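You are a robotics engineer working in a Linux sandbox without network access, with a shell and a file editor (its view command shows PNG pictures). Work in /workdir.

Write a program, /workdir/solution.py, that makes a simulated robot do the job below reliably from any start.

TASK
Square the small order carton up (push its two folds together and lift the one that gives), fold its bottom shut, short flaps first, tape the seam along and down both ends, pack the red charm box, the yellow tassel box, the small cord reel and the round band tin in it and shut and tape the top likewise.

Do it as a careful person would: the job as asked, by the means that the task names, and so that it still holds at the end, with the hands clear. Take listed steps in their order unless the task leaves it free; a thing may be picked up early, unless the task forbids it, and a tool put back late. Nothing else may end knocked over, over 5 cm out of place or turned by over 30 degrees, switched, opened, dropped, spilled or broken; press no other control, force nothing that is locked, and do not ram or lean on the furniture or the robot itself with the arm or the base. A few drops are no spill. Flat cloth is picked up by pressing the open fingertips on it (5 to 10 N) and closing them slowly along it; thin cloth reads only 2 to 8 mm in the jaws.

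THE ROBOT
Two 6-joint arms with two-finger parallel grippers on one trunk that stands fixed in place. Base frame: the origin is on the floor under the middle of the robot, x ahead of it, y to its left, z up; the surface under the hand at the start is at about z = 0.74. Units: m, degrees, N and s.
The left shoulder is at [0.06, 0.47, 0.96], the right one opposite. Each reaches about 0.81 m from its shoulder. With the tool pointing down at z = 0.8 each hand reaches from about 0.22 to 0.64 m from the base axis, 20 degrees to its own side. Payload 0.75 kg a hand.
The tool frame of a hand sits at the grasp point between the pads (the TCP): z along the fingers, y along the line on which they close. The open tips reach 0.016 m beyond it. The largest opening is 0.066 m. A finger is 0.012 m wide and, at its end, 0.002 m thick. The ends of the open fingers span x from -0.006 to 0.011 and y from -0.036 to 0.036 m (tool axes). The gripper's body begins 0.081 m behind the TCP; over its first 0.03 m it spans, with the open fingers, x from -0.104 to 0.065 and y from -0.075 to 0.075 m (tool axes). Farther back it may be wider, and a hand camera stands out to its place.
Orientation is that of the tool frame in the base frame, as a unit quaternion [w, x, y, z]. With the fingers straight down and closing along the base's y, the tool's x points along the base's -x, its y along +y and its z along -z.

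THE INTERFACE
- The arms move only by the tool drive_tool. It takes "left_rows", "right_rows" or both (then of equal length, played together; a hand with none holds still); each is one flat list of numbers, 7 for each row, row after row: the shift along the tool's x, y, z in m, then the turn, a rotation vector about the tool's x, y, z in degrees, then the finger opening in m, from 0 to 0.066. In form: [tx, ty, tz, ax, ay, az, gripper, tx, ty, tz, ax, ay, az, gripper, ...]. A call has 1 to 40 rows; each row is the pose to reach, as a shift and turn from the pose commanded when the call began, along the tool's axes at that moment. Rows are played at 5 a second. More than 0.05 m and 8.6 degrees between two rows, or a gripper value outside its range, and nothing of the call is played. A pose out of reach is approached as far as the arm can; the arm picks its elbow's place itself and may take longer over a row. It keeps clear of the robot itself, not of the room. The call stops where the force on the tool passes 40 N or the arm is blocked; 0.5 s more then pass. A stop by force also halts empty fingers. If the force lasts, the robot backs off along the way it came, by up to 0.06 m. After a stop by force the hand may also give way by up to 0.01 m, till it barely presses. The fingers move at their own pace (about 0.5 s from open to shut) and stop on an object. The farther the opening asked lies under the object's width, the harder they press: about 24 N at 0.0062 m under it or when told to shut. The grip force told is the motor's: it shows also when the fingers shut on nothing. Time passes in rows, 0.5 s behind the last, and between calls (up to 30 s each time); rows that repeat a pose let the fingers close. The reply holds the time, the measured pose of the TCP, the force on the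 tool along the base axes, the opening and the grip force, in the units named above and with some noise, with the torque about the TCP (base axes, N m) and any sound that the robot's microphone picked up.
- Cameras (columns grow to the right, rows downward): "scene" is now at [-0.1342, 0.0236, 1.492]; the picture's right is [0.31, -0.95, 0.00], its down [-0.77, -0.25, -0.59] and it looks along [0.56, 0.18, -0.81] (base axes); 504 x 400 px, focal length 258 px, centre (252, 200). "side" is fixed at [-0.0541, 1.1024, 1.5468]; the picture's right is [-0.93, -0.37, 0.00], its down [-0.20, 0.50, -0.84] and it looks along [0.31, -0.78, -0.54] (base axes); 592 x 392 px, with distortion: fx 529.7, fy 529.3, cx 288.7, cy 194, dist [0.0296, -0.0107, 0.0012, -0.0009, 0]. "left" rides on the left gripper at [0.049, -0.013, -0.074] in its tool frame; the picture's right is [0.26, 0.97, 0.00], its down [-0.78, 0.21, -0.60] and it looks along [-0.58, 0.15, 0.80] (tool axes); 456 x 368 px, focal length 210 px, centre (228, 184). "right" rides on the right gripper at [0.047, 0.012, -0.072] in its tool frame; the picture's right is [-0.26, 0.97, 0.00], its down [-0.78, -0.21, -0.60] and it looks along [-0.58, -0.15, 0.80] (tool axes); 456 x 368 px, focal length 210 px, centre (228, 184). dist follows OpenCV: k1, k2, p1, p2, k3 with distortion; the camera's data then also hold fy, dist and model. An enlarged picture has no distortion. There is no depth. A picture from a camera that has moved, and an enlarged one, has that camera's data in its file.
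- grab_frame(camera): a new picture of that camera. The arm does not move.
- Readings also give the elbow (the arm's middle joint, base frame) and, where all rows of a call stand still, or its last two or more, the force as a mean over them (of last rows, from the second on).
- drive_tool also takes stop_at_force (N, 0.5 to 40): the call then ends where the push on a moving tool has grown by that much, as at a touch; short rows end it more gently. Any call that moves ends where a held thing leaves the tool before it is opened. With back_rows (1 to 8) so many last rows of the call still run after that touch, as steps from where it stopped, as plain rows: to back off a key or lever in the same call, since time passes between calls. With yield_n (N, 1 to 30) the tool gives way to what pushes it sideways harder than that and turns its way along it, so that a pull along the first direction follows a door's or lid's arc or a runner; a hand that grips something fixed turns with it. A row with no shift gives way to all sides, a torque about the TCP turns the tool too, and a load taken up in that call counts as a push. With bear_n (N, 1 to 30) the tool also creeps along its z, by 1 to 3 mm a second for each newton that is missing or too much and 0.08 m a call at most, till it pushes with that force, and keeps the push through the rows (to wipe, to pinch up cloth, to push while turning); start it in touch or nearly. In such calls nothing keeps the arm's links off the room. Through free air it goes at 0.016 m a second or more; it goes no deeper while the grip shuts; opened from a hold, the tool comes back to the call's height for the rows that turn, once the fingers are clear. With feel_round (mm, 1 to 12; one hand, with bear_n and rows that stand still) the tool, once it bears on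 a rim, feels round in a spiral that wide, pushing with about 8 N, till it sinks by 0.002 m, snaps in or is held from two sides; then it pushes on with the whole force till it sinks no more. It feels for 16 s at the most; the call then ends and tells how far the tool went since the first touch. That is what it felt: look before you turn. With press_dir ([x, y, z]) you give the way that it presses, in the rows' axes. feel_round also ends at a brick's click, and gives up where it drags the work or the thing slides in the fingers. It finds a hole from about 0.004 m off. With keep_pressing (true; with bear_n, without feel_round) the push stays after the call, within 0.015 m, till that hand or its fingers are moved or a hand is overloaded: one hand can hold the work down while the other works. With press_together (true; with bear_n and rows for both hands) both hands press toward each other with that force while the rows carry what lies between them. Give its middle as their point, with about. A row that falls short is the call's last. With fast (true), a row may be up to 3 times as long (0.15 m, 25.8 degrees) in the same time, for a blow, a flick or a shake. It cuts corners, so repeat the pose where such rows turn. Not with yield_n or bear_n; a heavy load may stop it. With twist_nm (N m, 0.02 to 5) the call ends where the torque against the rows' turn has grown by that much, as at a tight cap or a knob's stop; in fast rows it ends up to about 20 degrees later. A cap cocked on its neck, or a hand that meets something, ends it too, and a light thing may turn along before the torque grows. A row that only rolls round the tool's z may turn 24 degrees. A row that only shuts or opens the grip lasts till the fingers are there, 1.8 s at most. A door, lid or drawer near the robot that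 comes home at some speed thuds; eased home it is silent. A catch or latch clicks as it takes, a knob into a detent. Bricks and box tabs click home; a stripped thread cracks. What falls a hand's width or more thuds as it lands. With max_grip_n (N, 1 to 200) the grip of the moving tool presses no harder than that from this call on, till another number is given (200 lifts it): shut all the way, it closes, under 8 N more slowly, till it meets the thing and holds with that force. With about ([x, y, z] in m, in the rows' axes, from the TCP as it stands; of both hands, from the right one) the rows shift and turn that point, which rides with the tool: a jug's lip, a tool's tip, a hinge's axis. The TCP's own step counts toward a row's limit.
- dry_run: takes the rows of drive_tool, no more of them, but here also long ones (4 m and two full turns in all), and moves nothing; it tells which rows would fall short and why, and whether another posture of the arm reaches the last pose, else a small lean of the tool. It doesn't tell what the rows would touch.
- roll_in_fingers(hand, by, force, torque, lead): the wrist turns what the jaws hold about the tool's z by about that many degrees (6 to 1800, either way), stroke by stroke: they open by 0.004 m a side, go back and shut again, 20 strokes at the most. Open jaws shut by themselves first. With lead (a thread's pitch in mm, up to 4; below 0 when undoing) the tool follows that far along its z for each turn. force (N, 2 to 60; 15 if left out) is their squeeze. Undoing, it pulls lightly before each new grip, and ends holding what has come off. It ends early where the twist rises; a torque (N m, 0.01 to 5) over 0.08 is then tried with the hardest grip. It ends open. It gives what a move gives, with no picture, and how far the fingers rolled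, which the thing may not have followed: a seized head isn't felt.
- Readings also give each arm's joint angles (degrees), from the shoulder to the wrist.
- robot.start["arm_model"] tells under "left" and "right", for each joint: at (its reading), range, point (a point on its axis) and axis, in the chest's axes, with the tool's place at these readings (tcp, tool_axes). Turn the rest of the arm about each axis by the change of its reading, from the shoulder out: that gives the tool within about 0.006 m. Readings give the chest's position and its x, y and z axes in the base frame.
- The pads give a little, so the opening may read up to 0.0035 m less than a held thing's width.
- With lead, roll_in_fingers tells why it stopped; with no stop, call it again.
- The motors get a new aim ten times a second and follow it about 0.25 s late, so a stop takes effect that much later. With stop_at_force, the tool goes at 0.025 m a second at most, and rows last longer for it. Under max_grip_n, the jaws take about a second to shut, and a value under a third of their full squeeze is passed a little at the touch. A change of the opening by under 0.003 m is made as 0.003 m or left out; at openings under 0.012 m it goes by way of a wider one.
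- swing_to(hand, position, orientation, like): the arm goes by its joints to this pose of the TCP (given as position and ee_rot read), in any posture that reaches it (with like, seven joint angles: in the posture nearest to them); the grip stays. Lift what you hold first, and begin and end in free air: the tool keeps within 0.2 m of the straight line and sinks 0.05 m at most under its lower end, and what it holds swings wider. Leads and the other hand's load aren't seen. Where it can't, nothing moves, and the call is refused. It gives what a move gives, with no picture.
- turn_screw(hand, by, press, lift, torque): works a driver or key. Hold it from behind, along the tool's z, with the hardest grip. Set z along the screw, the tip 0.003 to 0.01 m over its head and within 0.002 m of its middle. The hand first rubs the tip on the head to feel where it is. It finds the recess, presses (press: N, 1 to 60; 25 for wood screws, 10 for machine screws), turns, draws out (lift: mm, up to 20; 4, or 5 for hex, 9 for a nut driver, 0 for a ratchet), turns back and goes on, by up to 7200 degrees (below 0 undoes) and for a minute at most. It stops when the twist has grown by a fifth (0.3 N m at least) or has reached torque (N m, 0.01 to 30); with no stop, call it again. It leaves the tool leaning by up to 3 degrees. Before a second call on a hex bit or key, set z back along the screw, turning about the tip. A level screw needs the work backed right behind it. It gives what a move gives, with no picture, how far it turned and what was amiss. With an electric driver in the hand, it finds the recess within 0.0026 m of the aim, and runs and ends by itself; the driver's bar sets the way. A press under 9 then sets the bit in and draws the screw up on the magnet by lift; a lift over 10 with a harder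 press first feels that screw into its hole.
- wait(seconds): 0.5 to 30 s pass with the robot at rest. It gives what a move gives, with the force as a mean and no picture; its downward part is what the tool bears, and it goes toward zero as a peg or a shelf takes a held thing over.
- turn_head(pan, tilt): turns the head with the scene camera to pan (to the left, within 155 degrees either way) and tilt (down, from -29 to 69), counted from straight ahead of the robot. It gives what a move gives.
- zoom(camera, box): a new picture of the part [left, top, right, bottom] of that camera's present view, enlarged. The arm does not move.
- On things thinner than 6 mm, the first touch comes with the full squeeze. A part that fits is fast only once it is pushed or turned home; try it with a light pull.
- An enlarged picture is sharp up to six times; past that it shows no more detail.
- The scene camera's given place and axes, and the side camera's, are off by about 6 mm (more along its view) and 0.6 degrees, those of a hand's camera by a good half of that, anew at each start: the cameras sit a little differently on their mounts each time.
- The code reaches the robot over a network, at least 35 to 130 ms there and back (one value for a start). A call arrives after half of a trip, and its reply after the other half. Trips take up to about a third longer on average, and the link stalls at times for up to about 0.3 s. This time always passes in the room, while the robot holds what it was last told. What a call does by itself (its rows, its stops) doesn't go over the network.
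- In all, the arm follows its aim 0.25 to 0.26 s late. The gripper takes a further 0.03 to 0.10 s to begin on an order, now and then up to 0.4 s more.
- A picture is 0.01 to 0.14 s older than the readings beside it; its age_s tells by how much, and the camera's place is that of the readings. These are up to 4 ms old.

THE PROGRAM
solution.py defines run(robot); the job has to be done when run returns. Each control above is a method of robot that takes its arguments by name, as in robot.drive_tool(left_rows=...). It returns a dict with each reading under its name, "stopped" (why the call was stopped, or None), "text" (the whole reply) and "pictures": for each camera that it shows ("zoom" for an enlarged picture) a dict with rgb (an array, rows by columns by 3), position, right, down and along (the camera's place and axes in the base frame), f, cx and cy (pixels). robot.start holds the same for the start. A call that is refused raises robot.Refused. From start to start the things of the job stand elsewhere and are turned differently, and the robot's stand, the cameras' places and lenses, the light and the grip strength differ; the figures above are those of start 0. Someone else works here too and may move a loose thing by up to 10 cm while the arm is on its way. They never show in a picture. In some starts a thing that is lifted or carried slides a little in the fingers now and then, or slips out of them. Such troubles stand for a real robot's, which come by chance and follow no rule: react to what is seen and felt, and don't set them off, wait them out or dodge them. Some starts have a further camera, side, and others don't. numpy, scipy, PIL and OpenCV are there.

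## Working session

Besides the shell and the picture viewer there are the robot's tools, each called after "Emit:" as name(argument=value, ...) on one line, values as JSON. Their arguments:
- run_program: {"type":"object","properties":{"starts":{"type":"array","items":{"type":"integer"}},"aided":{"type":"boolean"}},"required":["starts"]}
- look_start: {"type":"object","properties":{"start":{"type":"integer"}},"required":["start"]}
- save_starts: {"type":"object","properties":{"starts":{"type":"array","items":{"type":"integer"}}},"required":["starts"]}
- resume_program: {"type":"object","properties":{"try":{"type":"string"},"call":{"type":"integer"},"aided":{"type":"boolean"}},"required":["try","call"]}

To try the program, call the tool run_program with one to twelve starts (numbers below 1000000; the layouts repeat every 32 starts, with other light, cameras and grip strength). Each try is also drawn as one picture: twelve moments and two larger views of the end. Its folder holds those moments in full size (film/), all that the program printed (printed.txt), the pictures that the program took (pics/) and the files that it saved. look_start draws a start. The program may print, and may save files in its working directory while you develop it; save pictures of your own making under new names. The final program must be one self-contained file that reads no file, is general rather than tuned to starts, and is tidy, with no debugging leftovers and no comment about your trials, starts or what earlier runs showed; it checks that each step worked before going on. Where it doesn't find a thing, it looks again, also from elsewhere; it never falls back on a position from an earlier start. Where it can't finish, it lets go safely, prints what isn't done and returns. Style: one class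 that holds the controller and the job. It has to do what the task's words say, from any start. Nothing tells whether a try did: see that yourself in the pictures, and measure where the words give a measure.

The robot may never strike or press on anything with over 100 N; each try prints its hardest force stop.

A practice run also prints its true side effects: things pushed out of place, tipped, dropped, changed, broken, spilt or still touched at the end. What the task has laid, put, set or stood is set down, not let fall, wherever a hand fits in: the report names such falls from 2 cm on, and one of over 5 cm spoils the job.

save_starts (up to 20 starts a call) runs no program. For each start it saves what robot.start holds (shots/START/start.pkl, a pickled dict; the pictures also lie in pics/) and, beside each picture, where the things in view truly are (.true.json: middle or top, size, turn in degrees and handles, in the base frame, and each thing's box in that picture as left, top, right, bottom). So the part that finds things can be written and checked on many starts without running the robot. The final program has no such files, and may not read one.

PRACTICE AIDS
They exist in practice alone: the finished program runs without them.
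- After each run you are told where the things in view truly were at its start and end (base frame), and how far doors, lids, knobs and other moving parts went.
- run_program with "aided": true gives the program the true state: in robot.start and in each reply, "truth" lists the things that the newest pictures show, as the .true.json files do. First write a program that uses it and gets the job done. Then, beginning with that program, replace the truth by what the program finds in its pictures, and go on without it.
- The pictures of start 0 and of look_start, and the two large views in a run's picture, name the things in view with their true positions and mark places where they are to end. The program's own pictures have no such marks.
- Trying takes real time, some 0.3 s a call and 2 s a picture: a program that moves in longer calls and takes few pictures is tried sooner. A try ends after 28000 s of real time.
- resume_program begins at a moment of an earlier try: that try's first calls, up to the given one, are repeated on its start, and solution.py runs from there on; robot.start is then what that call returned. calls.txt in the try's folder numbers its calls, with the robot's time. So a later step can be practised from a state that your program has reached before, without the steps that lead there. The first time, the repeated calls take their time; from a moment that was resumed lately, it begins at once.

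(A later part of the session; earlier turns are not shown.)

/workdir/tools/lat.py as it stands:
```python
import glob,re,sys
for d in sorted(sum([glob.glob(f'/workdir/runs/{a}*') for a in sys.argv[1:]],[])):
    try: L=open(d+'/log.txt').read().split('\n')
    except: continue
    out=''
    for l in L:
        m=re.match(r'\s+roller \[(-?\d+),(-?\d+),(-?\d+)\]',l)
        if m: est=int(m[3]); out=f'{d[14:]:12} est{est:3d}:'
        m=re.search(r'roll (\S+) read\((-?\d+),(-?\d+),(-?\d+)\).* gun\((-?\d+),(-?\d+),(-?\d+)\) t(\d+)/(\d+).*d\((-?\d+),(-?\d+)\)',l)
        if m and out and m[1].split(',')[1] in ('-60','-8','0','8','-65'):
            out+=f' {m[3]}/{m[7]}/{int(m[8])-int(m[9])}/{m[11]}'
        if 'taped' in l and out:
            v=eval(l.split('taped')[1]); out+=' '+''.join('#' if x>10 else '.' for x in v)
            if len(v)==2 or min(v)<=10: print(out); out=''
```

Emit:
run_program(starts=[4,7,11,18,1,10], aided=true)

```text
start 4: the program ran to its end; ended at 173 s after 138 calls; force stops 3, the hardest at 61 N; side effects: order carton left is still touched; picture: runs/080_start4/film.png
truly, at the start (base frame, m): red charm box middle [0.31, 0.366, 0.758], turned 0.0 degrees; small order carton inside top [0.259, 0.149, 0.828], turned -82.0 degrees; yellow tassel box middle [0.541, 0.374, 0.756], turned -102.0 degrees; small cord reel middle [0.362, -0.2, 0.759], turned 77.0 degrees; round band tin middle [0.509, -0.179, 0.755], turned -79.0 degrees; small order carton back wall middle [0.325, -0.014, 0.752], turned to 178.0 degrees (shut 90.0, open 0.0); small order carton back bottom flap middle [0.232, -0.026, 0.752], turned to 0.0 degrees (shut 90.0, open 0.0); small order carton right wall middle [0.33, -0.049, 0.745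], turned to 2.0 degrees (shut 90.0, open 0.0); small order carton right bottom flap middle [0.241, -0.061, 0.745], turned to -0.0 degrees (shut 90.0, open 0.0); small order carton left wall middle [0.298, 0.189, 0.749], turned to 2.0 degrees (shut 90.0, open 0.0); small order carton left top flap middle [0.387, 0.201, 0.749], turned to 0.0 degrees (shut 90.0, open 0.0); small order carton back top flap middle [0.418, -0.001, 0.752], turned to 0.0 degrees (shut 90.0, open 0.0); small order carton right top flap middle [0.419, -0.037, 0.745], turned to -0.0 degrees (shut 90.0, open 0.0); small order carton left bottom flap middle [0.209, 0.177, 0.749], turned to 0.0 degrees (shut 90.0, open 0.0); small order carton front top flap middle [0.396, 0.167, 0.742], turned to 0.0 degrees (shut 90.0, open 0.0); small order carton front bottom flap middle [0.21, 0.142, 0.742], turned to 0.0 degrees (shut 90.0, open 0.0)
truly, at the end (base frame, m): small order carton middle [0.333, 0.248, 0.767], turned -94.0 degrees; red charm box middle [0.311, 0.375, 0.76], turned 3.0 degrees; small order carton inside top [0.289, 0.242, 0.854], turned -94.0 degrees; yellow tassel box middle [0.541, 0.374, 0.756], turned -102.0 degrees; small cord reel middle [0.426, -0.5, 0.759], turned 29.0 degrees; round band tin middle [0.554, -0.21, 0.755], turned -115.0 degrees; small order carton left wall middle [0.335, 0.282, 0.777], turned to 2.0 degrees (shut 90.0, open 0.0); small order carton left bottom flap middle [0.246, 0.288, 0.779], turned to -0.2 degrees (shut 90.0, open 0.0); small order carton front bottom flap middle [0.239, 0.254, 0.768], turned to 0.3 degrees (shut 90.0, open 0.0); small order carton left top flap middle [0.425, 0.276, 0.776], turned to 0.6 degrees (shut 90.0, open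 0.0); small order carton front top flap middle [0.427, 0.242, 0.765], turned to -0.6 degrees (shut 90.0, open 0.0); small order carton back wall middle [0.322, 0.078, 0.759], turned to 178.0 degrees (shut 90.0, open 0.0); small order carton back bottom flap middle [0.228, 0.084, 0.76], turned to 0.4 degrees (shut 90.0, open 0.0); small order carton back top flap middle [0.416, 0.072, 0.758], turned to -0.8 degrees (shut 90.0, open 0.0); small order carton right wall middle [0.32, 0.044, 0.748], turned to 2.0 degrees (shut 90.0, open 0.0); small order carton right bottom flap middle [0.23, 0.05, 0.749], turned to -0.1 degrees (shut 90.0, open 0.0)
truly, parts that move: small order carton back wall turns from 90 (shut) to 0 (open) degrees: 178 at the start, 170.6 to 178 on the way, 178 at the end; small order carton back bottom flap turns from 90 (shut) to 0 (open) degrees: 0 at the start, 0 to 0.4 on the way, 0.4 at the end; small order carton right wall turns from 90 (shut) to 0 (open) degrees: 2 at the start, 2 to 9.4 on the way, 2 at the end; small order carton right bottom flap turns from 90 (shut) to 0 (open) degrees: -0 at the start, -0.1 to -0 on the way, -0.1 at the end; small order carton left wall turns from 90 (shut) to 0 (open) degrees: 2 at the start, 2 to 9.5 on the way, 2 at the end; small order carton left top flap turns from 90 (shut) to 0 (open) degrees: 0 at the start, 0 to 0.6 on the way, 0.6 at the end; small order carton back top flap turns from 90 (shut) to 0 (open) degrees: 0 at the start, -0.8 to 0 on the way, -0.8 at the end; small order carton right top flap turns from 90 (shut) to 0 (open) degrees: -0 at the start, -0 to 1.1 on the way, 1.1 at the end

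start 7: the program ran to its end; ended at 439 s after 270 calls; force stops 0; side effects: order carton back bottom is still touched; order carton front bottom is still touched; picture: runs/080_start7/film.png
truly, at the start (base frame, m): small order carton middle [0.389, 0.004, 0.742], turned -74.0 degrees; red charm box middle [0.346, 0.265, 0.758], turned 111.0 degrees; small order carton inside top [0.347, -0.008, 0.828], turned -74.0 degrees; yellow tassel box middle [0.56, 0.217, 0.756], turned 19.0 degrees; small cord reel middle [0.323, -0.343, 0.759], turned -85.0 degrees; round band tin middle [0.443, -0.345, 0.755], turned -13.0 degrees; small order carton back bottom flap middle [0.347, -0.185, 0.752], turned to 0.0 degrees (shut 90.0, open 0.0); small order carton left wall middle [0.38, 0.038, 0.749], turned to 2.0 degrees (shut 90.0, open 0.0); small order carton left bottom flap middle [0.293, 0.013, 0.749], turned to 0.0 degrees (shut 90.0, open 0.0); small order carton back wall middle [0.437, -0.159, 0.752], turned to 178.0 degrees (shut 90.0, open 0.0); small order carton left top flap middle [0.466, 0.063, 0.749], turned to 0.0 degrees (shut 90.0, open 0.0); small order carton front bottom flap middle [0.299, -0.022, 0.742], turned to 0.0 degrees (shut 90.0, open 0.0); small order carton front top flap middle [0.479, 0.03, 0.742], turned to 0.0 degrees (shut 90.0, open 0.0); small order carton back top flap middle [0.527, -0.133, 0.752], turned to 0.0 degrees (shut 90.0, open 0.0); carton leaflet middle [0.71, -0.103, 0.873], turned -86.0 degrees
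truly, at the end (base frame, m): small order carton middle [0.315, -0.156, 0.877], turned -45.0 degrees; red charm box middle [0.346, 0.265, 0.758], turned 111.0 degrees; small order carton inside top [0.377, -0.095, 0.921], turned -45.0 degrees; yellow tassel box middle [0.56, 0.217, 0.756], turned 19.0 degrees; small cord reel middle [0.323, -0.343, 0.759], turned -85.0 degrees; round band tin middle [0.426, -0.349, 0.755], turned -13.0 degrees; small order carton left bottom flap middle [0.322, -0.042, 0.919], turned to 95.4 degrees (shut 90.0, open 0.0); small order carton front bottom flap middle [0.346, -0.125, 0.928], turned to 88.6 degrees (shut 90.0, open 0.0); small order carton back bottom flap middle [0.412, -0.068, 0.927], turned to 90.3 degrees (shut 90.0, open 0.0); small order carton left wall middle [0.293, -0.011, 0.876], turned to 87.7 degrees (shut 90.0, open 0.0); red tape gun middle [0.544, -0.572, 0.789], turned 54.0 degrees; small order carton back wall middle [0.443, -0.038, 0.877], turned to 92.3 degrees (shut 90.0, open 0.0); small order carton right bottom flap middle [0.436, -0.152, 0.921], turned to 92.8 degrees (shut 90.0, open 0.0); small order carton left top flap middle [0.293, -0.011, 0.787], turned to 0.0 degrees (shut 90.0, open 0.0); small order carton front top flap middle [0.316, -0.155, 0.783], turned to 1.5 degrees (shut 90.0, open 0.0); small order carton back top flap middle [0.442, -0.039, 0.783], turned to 1.5 degrees (shut 90.0, open 0.0)
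truly, parts that move: small order carton back bottom flap turns from 90 (shut) to 0 (open) degrees: 0 at the start, 0 to 90.4 on the way, 90.3 at the end; small order carton left wall turns from 90 (shut) to 0 (open) degrees: 2 at the start, 2 to 135 on the way, 87.7 at the end; small order carton left bottom flap turns from 90 (shut) to 0 (open) degrees: 0 at the start, 0 to 157.6 on the way, 95.4 at the end; small order carton back wall turns from 90 (shut) to 0 (open) degrees: 178 at the start, 45 to 178 on the way, 92.3 at the end; small order carton left top flap turns from 90 (shut) to 0 (open) degrees: 0 at the start, 0 to 0 on the way, 0 at the end; small order carton front bottom flap turns from 90 (shut) to 0 (open) degrees: 0 at the start, 0 to 90.5 on the way, 88.6 at the end; small order carton front top flap turns from 90 (shut) to 0 (open) degrees: 0 at the start, 0 to 11.2 on the way, 1.5 at the end; small order carton back top flap turns from 90 (shut) to 0 (open) degrees: 0 at the start, -3 to 1.9 on the way, 1.5 at the end

start 11: the program crashed; ended at 446 s after 256 calls; force stops 0; side effects: none; picture: runs/080_start11/film.png
truly, at the start (base frame, m): small order carton middle [0.491, 0.002, 0.742], turned -112.0 degrees; red charm box middle [0.395, 0.205, 0.758], turned 5.0 degrees; small order carton inside top [0.449, 0.019, 0.828], turned -112.0 degrees; yellow tassel box middle [0.531, 0.279, 0.756], turned -41.0 degrees; small cord reel middle [0.365, -0.31, 0.759], turned 94.0 degrees; round band tin middle [0.586, -0.314, 0.755], turned 77.0 degrees; small order carton back wall middle [0.426, -0.155, 0.752], turned to 178.0 degrees (shut 90.0, open 0.0); small order carton back bottom flap middle [0.339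, -0.119, 0.752], turned to 0.0 degrees (shut 90.0, open 0.0); small order carton back top flap middle [0.513, -0.19, 0.752], turned to 0.0 degrees (shut 90.0, open 0.0); small order carton left bottom flap middle [0.421, 0.069, 0.749], turned to 0.0 degrees (shut 90.0, open 0.0); small order carton front bottom flap middle [0.404, 0.038, 0.742], turned to 0.0 degrees (shut 90.0, open 0.0); small order carton left wall middle [0.504, 0.035, 0.749], turned to 2.0 degrees (shut 90.0, open 0.0); small order carton front top flap middle [0.577, -0.033, 0.742], turned to 0.0 degrees (shut 90.0, open 0.0); small order carton left top flap middle [0.587, 0.001, 0.749], turned to 0.0 degrees (shut 90.0, open 0.0); red tape gun middle [0.532, -0.528, 0.769], turned -6.0 degrees
truly, at the end (base frame, m): small order carton middle [0.325, -0.16, 0.876], turned -38.0 degrees; red charm box middle [0.39, 0.242, 0.758], turned 13.0 degrees; small order carton inside top [0.379, -0.091, 0.921], turned -38.0 degrees; yellow tassel box middle [0.531, 0.279, 0.756], turned -41.0 degrees; small cord reel middle [0.385, -0.424, 0.759], turned 89.0 degrees; round band tin middle [0.586, -0.314, 0.755], turned 77.0 degrees; small order carton front bottom flap middle [0.352, -0.126, 0.927], turned to 90.6 degrees (shut 90.0, open 0.0); small order carton right bottom flap middle [0.443, -0.14, 0.919], turned to 95.7 degrees (shut 90.0, open 0.0); small order carton right wall middle [0.476, -0.167, 0.876], turned to 88.8 degrees (shut 90.0, open 0.0); small order carton back bottom flap middle [0.408, -0.059, 0.927], turned to 90.5 degrees (shut 90.0, open 0.0); small order carton left bottom flap middle [0.317, -0.044, 0.917], turned to 98.9 degrees (shut 90.0, open 0.0); small order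 carton front top flap middle [0.326, -0.159, 0.783], turned to 2.2 degrees (shut 90.0, open 0.0); red tape gun middle [0.528, -0.522, 0.769], turned 0.0 degrees; small order carton right top flap middle [0.476, -0.167, 0.787], turned to -0.0 degrees (shut 90.0, open 0.0)
truly, parts that move: small order carton back wall turns from 90 (shut) to 0 (open) degrees: 178 at the start, 45 to 178 on the way, 91.2 at the end; small order carton back bottom flap turns from 90 (shut) to 0 (open) degrees: 0 at the start, -0.3 to 90.5 on the way, 90.5 at the end; small order carton back top flap turns from 90 (shut) to 0 (open) degrees: 0 at the start, -3.7 to 1.5 on the way, 0.1 at the end; small order carton left bottom flap turns from 90 (shut) to 0 (open) degrees: 0 at the start, 0 to 162 on the way, 98.9 at the end; small order carton front bottom flap turns from 90 (shut) to 0 (open) degrees: 0 at the start, 0 to 90.6 on the way, 90.6 at the end; small order carton left wall turns from 90 (shut) to 0 (open) degrees: 2 at the start, 2 to 135 on the way, 88.8 at the end; small order carton front top flap turns from 90 (shut) to 0 (open) degrees: 0 at the start, -1.1 to 4 on the way, 2.2 at the end; small order carton left top flap turns from 90 (shut) to 0 (open) degrees: 0 at the start, 0 to 0.2 on the way, 0.2 at the end
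Traceback (most recent call last):
  File "solution.py", line 1539, in run
    Dev(robot).run()
    ~~~~~~~~~~~~~~^^
  File "solution.py", line 1532, in run
    d.update({k: small(d[k]) for k in ('scene', 'backdrop') if k in d}); pickle.dump(d, open(f'st{i}.pkl', 'wb')); self.say(f'## {i} {what} @{self.calls}'); self.tr = 0
                                                                         ~~~~~~~~~~~^^^^^^^^^^^^^^^^^^^^^^^^^^^^^
_pickle.PicklingError: Can't pickle <class '<run_path>.Held'>: import of module '<run_path>' failed

start 18: the program ran to its end; ended at 879 s after 527 calls; force stops 0; side effects: none; picture: runs/080_start18/film.png
truly, at the start (base frame, m): red charm box middle [0.323, 0.231, 0.758], turned 165.0 degrees; small order carton inside top [0.31, 0.041, 0.828], turned -80.0 degrees; yellow tassel box middle [0.596, 0.168, 0.756], turned -22.0 degrees; small cord reel middle [0.355, -0.274, 0.759], turned -73.0 degrees; round band tin middle [0.478, -0.267, 0.755], turned 123.0 degrees; small order carton left top flap middle [0.436, 0.099, 0.749], turned to 0.0 degrees (shut 90.0, open 0.0); small order carton back wall middle [0.383, -0.118, 0.752], turned to 178.0 degrees (shut 90.0, open 0.0); small order carton left wall middle [0.348, 0.084, 0.749], turned to 2.0 degrees (shut 90.0, open 0.0); small order carton back bottom flap middle [0.29, -0.134, 0.752], turned to 0.0 degrees (shut 90.0, open 0.0); small order carton right wall middle [0.389, -0.153, 0.745], turned to 2.0 degrees (shut 90.0, open 0.0); small order carton right bottom flap middle [0.3, -0.168, 0.745], turned to -0.0 degrees (shut 90.0, open 0.0); small order carton front top flap middle [0.446, 0.065, 0.742], turned to 0.0 degrees (shut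 90.0, open 0.0); small order carton back top flap middle [0.475, -0.102, 0.752], turned to 0.0 degrees (shut 90.0, open 0.0); small order carton left bottom flap middle [0.259, 0.068, 0.749], turned to 0.0 degrees (shut 90.0, open 0.0); small order carton right top flap middle [0.477, -0.137, 0.745], turned to -0.0 degrees (shut 90.0, open 0.0); small order carton front bottom flap middle [0.261, 0.033, 0.742], turned to 0.0 degrees (shut 90.0, open 0.0)
truly, at the end (base frame, m): small order carton middle [0.327, -0.17, 0.876], turned -37.0 degrees; red charm box middle [0.304, 0.259, 0.758], turned 165.0 degrees; small order carton inside top [0.38, -0.101, 0.921], turned -37.0 degrees; yellow tassel box middle [0.596, 0.168, 0.756], turned -22.0 degrees; small cord reel middle [0.338, -0.308, 0.759], turned -106.0 degrees; round band tin middle [0.478, -0.267, 0.755], turned 123.0 degrees; small order carton front bottom flap middle [0.353, -0.135, 0.927], turned to 90.5 degrees (shut 90.0, open 0.0); small order carton right bottom flap middle [0.445, -0.149, 0.921], turned to 93.3 degrees (shut 90.0, open 0.0); small order carton right wall middle [0.478, -0.176, 0.876], turned to 88.7 degrees (shut 90.0, open 0.0); small order carton back bottom flap middle [0.409, -0.068, 0.927], turned to 90.4 degrees (shut 90.0, open 0.0); small order carton left bottom flap middle [0.318, -0.054, 0.918], turned to 96.8 degrees (shut 90.0, open 0.0); red tape gun middle [0.529, -0.427, 0.769], turned 10.0 degrees; small order carton front top flap middle [0.328, -0.169, 0.783], turned to 1.5 degrees (shut 90.0, open 0.0); small order carton right top flap middle [0.478, -0.176, 0.787], turned to -0.0 degrees (shut 90.0, open 0.0)
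truly, parts that move: small order carton left top flap turns from 90 (shut) to 0 (open) degrees: 0 at the start, 0 to 0 on the way, 0 at the end; small order carton back wall turns from 90 (shut) to 0 (open) degrees: 178 at the start, 45 to 178 on the way, 91.3 at the end; small order carton left wall turns from 90 (shut) to 0 (open) degrees: 2 at the start, 2 to 135 on the way, 88.7 at the end; small order carton back bottom flap turns from 90 (shut) to 0 (open) degrees: 0 at the start, -4.2 to 90.4 on the way, 90.4 at the end; small order carton right wall turns from 90 (shut) to 0 (open) degrees: 2 at the start, 2 to 135 on the way, 88.7 at the end; small order carton right bottom flap turns from 90 (shut) to 0 (open) degrees: -0 at the start, -0 to 153.3 on the way, 93.3 at the end; small order carton front top flap turns from 90 (shut) to 0 (open) degrees: 0 at the start, 0 to 7.7 on the way, 1.5 at the end; small order carton back top flap turns from 90 (shut) to 0 (open) degrees: 0 at the start, -1.2 to 6 on the way, 0.8 at the end

start 1: the program ran to its end; ended at 186 s after 162 calls; force stops 0; side effects: none; picture: runs/080_start1/film.png
truly, at the start (base frame, m): small order carton middle [0.382, 0.135, 0.742], turned -90.0 degrees; red charm box middle [0.344, 0.331, 0.758], turned 79.0 degrees; small order carton inside top [0.337, 0.135, 0.828], turned -90.0 degrees; yellow tassel box middle [0.461, 0.319, 0.756], turned 41.0 degrees; small cord reel middle [0.291, -0.211, 0.759], turned 142.0 degrees; round band tin middle [0.402, -0.225, 0.755], turned -90.0 degrees; small order carton back wall middle [0.382, -0.035, 0.752], turned to 178.0 degrees (shut 90.0, open 0.0); small order carton back bottom flap middle [0.288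, -0.035, 0.752], turned to 0.0 degrees (shut 90.0, open 0.0); small order carton back top flap middle [0.476, -0.035, 0.752], turned to 0.0 degrees (shut 90.0, open 0.0); small order carton front bottom flap middle [0.288, 0.135, 0.742], turned to 0.0 degrees (shut 90.0, open 0.0); small order carton left wall middle [0.382, 0.17, 0.749], turned to 2.0 degrees (shut 90.0, open 0.0); small order carton left bottom flap middle [0.292, 0.17, 0.749], turned to 0.0 degrees (shut 90.0, open 0.0); small order carton front top flap middle [0.476, 0.135, 0.742], turned to 0.0 degrees (shut 90.0, open 0.0); small order carton left top flap middle [0.472, 0.17, 0.749], turned to 0.0 degrees (shut 90.0, open 0.0); red tape gun middle [0.411, -0.338, 0.769], turned 5.0 degrees; carton leaflet middle [0.766, 0.05, 0.873], turned -90.0 degrees
truly, at the end (base frame, m): small order carton middle [0.382, 0.135, 0.742], turned -90.0 degrees; red charm box middle [0.332, 0.377, 0.758], turned 78.0 degrees; small order carton inside top [0.337, 0.135, 0.828], turned -90.0 degrees; yellow tassel box middle [0.509, 0.336, 0.756], turned 41.0 degrees; small cord reel middle [0.291, -0.211, 0.759], turned 142.0 degrees; round band tin middle [0.429, -0.479, 0.755], turned -98.0 degrees; small order carton right bottom flap middle [0.292, -0.07, 0.745], turned to -0.0 degrees (shut 90.0, open 0.0); small order carton back bottom flap middle [0.288, -0.035, 0.752], turned to 0.0 degrees (shut 90.0, open 0.0); small order carton right wall middle [0.382, -0.07, 0.745], turned to 2.0 degrees (shut 90.0, open 0.0); red tape gun middle [0.411, -0.338, 0.769], turned 5.0 degrees; small order carton back wall middle [0.382, -0.035, 0.752], turned to 178.0 degrees (shut 90.0, open 0.0); small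 order carton right top flap middle [0.472, -0.07, 0.745], turned to -0.0 degrees (shut 90.0, open 0.0); small order carton back top flap middle [0.476, -0.035, 0.752], turned to 0.0 degrees (shut 90.0, open 0.0); small order carton front bottom flap middle [0.288, 0.135, 0.742], turned to 0.0 degrees (shut 90.0, open 0.0); small order carton left bottom flap middle [0.292, 0.17, 0.749], turned to 0.0 degrees (shut 90.0, open 0.0); small order carton left wall middle [0.382, 0.17, 0.749], turned to 2.0 degrees (shut 90.0, open 0.0)
truly, parts that move: small order carton back wall turns from 90 (shut) to 0 (open) degrees: 178 at the start, 178 to 178 on the way, 178 at the end; small order carton back bottom flap turns from 90 (shut) to 0 (open) degrees: 0 at the start, 0 to 0 on the way, 0 at the end; small order carton back top flap turns from 90 (shut) to 0 (open) degrees: 0 at the start, 0 to 0 on the way, 0 at the end; small order carton front bottom flap turns from 90 (shut) to 0 (open) degrees: 0 at the start, 0 to 0 on the way, 0 at the end; small order carton left wall turns from 90 (shut) to 0 (open) degrees: 2 at the start, 2 to 2 on the way, 2 at the end; small order carton left bottom flap turns from 90 (shut) to 0 (open) degrees: 0 at the start, 0 to 0 on the way, 0 at the end; small order carton front top flap turns from 90 (shut) to 0 (open) degrees: 0 at the start, 0 to 0 on the way, 0 at the end; small order carton left top flap turns from 90 (shut) to 0 (open) degrees: 0 at the start, 0 to 0 on the way, 0 at the end

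start 10: the program ran to its end; ended at 673 s after 405 calls; force stops 0; side effects: order gun is still touched; order gun does not stay where it was left; picture: runs/080_start10/film.png
truly, at the start (base frame, m): small order carton middle [0.403, -0.041, 0.742], turned -85.0 degrees; red charm box middle [0.375, 0.216, 0.758], turned 102.0 degrees; small order carton inside top [0.359, -0.045, 0.828], turned -85.0 degrees; yellow tassel box middle [0.545, 0.146, 0.756], turned 12.0 degrees; small cord reel middle [0.36, -0.381, 0.759], turned -7.0 degrees; round band tin middle [0.462, -0.375, 0.755], turned -67.0 degrees; small order carton back bottom flap middle [0.326, -0.219, 0.752], turned to 0.0 degrees (shut 90.0, open 0.0); small order carton back wall middle [0.419, -0.21, 0.752], turned to 178.0 degrees (shut 90.0, open 0.0); small order carton back top flap middle [0.513, -0.201, 0.752], turned to 0.0 degrees (shut 90.0, open 0.0); small order carton front bottom flap middle [0.31, -0.05, 0.742], turned to 0.0 degrees (shut 90.0, open 0.0); small order carton left bottom flap middle [0.31, -0.015, 0.749], turned to 0.0 degrees (shut 90.0, open 0.0); small order carton left wall middle [0.4, -0.006, 0.749], turned to 2.0 degrees (shut 90.0, open 0.0); small order carton front top flap middle [0.497, -0.032, 0.742], turned to 0.0 degrees (shut 90.0, open 0.0); small order carton left top flap middle [0.49, 0.002, 0.749], turned to 0.0 degrees (shut 90.0, open 0.0); red tape gun middle [0.562, -0.521, 0.769], turned 5.0 degrees; carton leaflet middle [0.781, -0.12, 0.873], turned -79.0 degrees
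truly, at the end (base frame, m): small order carton middle [0.338, -0.165, 0.876], turned -36.0 degrees; red charm box middle [0.351, 0.253, 0.758], turned 102.0 degrees; small order carton inside top [0.389, -0.095, 0.921], turned -36.0 degrees; yellow tassel box middle [0.56, 0.201, 0.756], turned 12.0 degrees; small cord reel middle [0.36, -0.381, 0.759], turned -7.0 degrees; round band tin middle [0.448, -0.409, 0.755], turned -73.0 degrees; small order carton back bottom flap middle [0.418, -0.062, 0.927], turned to 90.5 degrees (shut 90.0, open 0.0); red tape gun middle [0.199, 0.052, 0.961], turned -40.0 degrees; small order carton front bottom flap middle [0.363, -0.13, 0.927], turned to 90.5 degrees (shut 90.0, open 0.0); small order carton left bottom flap middle [0.326, -0.05, 0.918], turned to 97.6 degrees (shut 90.0, open 0.0); small order carton right bottom flap middle [0.455, -0.142, 0.918], turned to 96.9 degrees (shut 90.0, open 0.0); small order carton back wall middle [0.443, -0.027, 0.876], turned to 91.5 degrees (shut 90.0, open 0.0); small order carton left wall middle [0.292, -0.024, 0.876], turned to 88.5 degrees (shut 90.0, open 0.0); small order carton right wall middle [0.489, -0.168, 0.876], turned to 88.5 degrees (shut 90.0, open 0.0); small order carton back top flap middle [0.443, -0.027, 0.783], turned to 0.0 degrees (shut 90.0, open 0.0); small order carton front top flap middle [0.338, -0.164, 0.783], turned to 1.5 degrees (shut 90.0, open 0.0)
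truly, parts that move: small order carton back bottom flap turns from 90 (shut) to 0 (open) degrees: 0 at the start, 0 to 90.5 on the way, 90.5 at the end; small order carton back wall turns from 90 (shut) to 0 (open) degrees: 178 at the start, 45 to 178 on the way, 91.5 at the end; small order carton back top flap turns from 90 (shut) to 0 (open) degrees: 0 at the start, -2.6 to 3.2 on the way, 0 at the end; small order carton front bottom flap turns from 90 (shut) to 0 (open) degrees: 0 at the start, 0 to 90.7 on the way, 90.5 at the end; small order carton left bottom flap turns from 90 (shut) to 0 (open) degrees: 0 at the start, 0 to 160 on the way, 97.6 at the end; small order carton left wall turns from 90 (shut) to 0 (open) degrees: 2 at the start, 2 to 135 on the way, 88.5 at the end; small order carton front top flap turns from 90 (shut) to 0 (open) degrees: 0 at the start, -2.5 to 4.6 on the way, 1.5 at the end; small order carton left top flap turns from 90 (shut) to 0 (open) degrees: 0 at the start, 0 to 1.4 on the way, 1.3 at the end
```

```bash
cd /workdir; python3 tools/sum.py 080 | cut -c1-230; python3 tools/lat.py 080 | cut -c1-130
```

```text
080_start1 edge 0.22 at ac ab ac 
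  1@37 TEXT 108 right hand OOR(row 3: the arm would meet the robot's body; short by 0.005 m and 
  1@37 !TROUBLE a finger landed on the small cord reel ac 
  1@37 !TROUBLE a finger landed on the small cord reel ac 
  1@37 !TROUBLE a finger landed on the small cord reel ac 
  1@37 !TROUBLE a finger landed on the small cord reel 
  1@37 FAILED RuntimeError('dev stop') ['attempt:636', 'note:1464'] END 1@37 
080_start10 edge 0.28 at ac ab 2:w80 3:w89 4:L98,R97,w90 6:F53,L98,N53,R97,w88 
  7@203 !TROUBLE the tape does not cover the seam and the near end 
  7@203 TEXT 326 right hand OOR(row 15: the arm is stretched; short by 0.005 m and 1.0 degrees) 
  7@203 !TROUBLE the tape does not cover the seam and the near end 
  7@203 STOP 403 in row 2 (right hand): the arm was blocked r-2,5,-60 F0,2,-3 
  7@203 STOP 404 in row 4 (right hand): the arm was blocked r5,-8,-107 F0,0,-3 
  7@203 FAILED RuntimeError('dev stop') ['attempt:636', 'note:1464'] END 7@203 
080_start11 edge 0.28 ac ac 2:w83 3:w90 4:L108,R108,w88 6:F53,L99,N53,R95,w89 END 7@183 
080_start18 edge 0.22 ac ac 2:w93 <3@116 130 3% E(-16,0,0) wall79 L-0 R-0 F0 pitch-11 d(9,-9) yaw107 z882 t90 | [99, 1, -2]> 3:w89 
  4@138 !TROUBLE the short flaps jam <4@138 162 4% E(-13,-1,-1) wall82 R23 L38 F-1 N-3 d(5,-23) yaw110 | [97, -1, -1]> <4@138 164 4% E(-13,-1,-1) wall82 R23 L38 F-1 N-3 d(13,1) yaw110 | [97, 0, -1]> <4@138 166 6% E(-11,-1,-1) wall
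  7@244 !TROUBLE the tape does not cover the seam and the near end 
  7@244 !TROUBLE the tape does not cover the seam and the near end 
  7@244 !TROUBLE the tape does not cover the seam and the near end 
  7@244 !TROUBLE the tape does not cover the seam and the near end 
  7@244 FAILED RuntimeError('dev stop') ['attempt:636', 'note:1464'] END 7@244 
080_start4 edge 0.22 ab ac 
  2@78 !TROUBLE a fingertip slipped off its fold <2@78 97 3% E(31,4,-8) wall2 | [4, 0, 0]> ac 
  2@78 STOP 109 in row 6 (left hand): limit at 48 N  l1,-3,31 F-1,0,6 <2@78 112 4% E(2,14,-4) wall2 | [4, 0, 0]> ac 
  2@78 STOP 122 in row 5 (left hand): limit at 61 N  l-1,-4,31 F-1,1,4 <2@78 125 4% E(1,13,-3) wall2 | [4, 0, 0]> ac 
  2@78 STOP 137 in row 6 (left hand): limit at 61 N  l-1,-2,30 F-1,0,4 
  2@78 FAILED RuntimeError('dev stop') ['attempt:636', 'note:1464'] END 2@78 
080_start7 edge 0.23 ab 2:w71 3:w90 4:L99,R98,w88 6:F51,L96,N53,R93,w89 
  7@169 !TROUBLE the tape gun is not in the hand <7@169 [204] thing tap BAD25% > <7@169 [207] thing tap BAD21% > <7@169 [210] thing tap BAD21% > <7@169 [213] thing tap BAD21% > <7@169 [216] thing tap BAD21% > 
  7@169 !TROUBLE the tape gun is not where it was seen <7@169 [230] thing tap BAD21% > <7@169 [233] thing tap BAD21% > <7@169 [236] thing tap BAD22% > <7@169 [239] thing tap BAD22% > <7@169 [242] thing tap BAD22% > 
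  7@169 !TROUBLE the tape gun is not where it was seen <7@169 [257] thing tap BAD21% > <7@169 [260] thing tap BAD20% > <7@169 [263] thing tap BAD21% > <7@169 [266] thing tap BAD22% > <7@169 [269] thing tap BAD22% > 
  7@169 !TROUBLE the tape gun is not where it was seen 
  7@169 FAILED RuntimeError('dev stop') ['attempt:636', 'note:1464'] END 7@169 
080_start10  est  0: 2/-1/0/1 5/-1/0/1 7/-0/-1/1 14/1/-4/-0 13/6/3/-0 ########...##
080_start10  est -1: 15/-1/0/-0 16/-1/-1/0 20/-1/-1/0 41/3/-7/7 24/10/3/2 #########..##
080_start11  est -6: 4/-4/1/0 1/-4/2/-1 9/-2/-1/0 15/-2/-1/-3 13/2/6/-3 ############# ##
080_start18  est-11: 2/-3/2/2 -1/-1/2/2 7/2/-1/2 13/7/-5/-1 11/10/3/-2 #######......
080_start18  est-12: 13/-4/2/0 10/-1/2/0 17/1/-1/0 33/6/-4/-0 23/10/4/-1 #########....
080_start18  est-18: -5/-6/2/-0 -8/-4/2/1 1/-2/0/1 15/5/-4/1 3/10/3/-0 #########....
080_start18  est-17: 22/-6/3/0 15/-5/3/0 24/-2/1/0 43/3/-3/0 27/8/5/-1 #########....
```

```bash
cd /workdir && wc src/*.py dev/aided.py && ls runs 2>/dev/null | tail -8; ls
```

```text
  211  1337 11203 src/ctrl.py
  119   824  5909 src/eye.py
  176   918  6125 src/geom.py
  701  4943 40051 src/job.py
  193  1406 11651 src/see.py
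  135  1296 10131 dev/aided.py
 1535 10724 85070 total
079_start4
079_start7
080_start1
080_start10
080_start11
080_start18
080_start4
080_start7
__pycache__
dev
mk.sh
mka.sh
mkd.sh
pics
runs
shots
solution.py
src
src_old1
start0
tools
view
```

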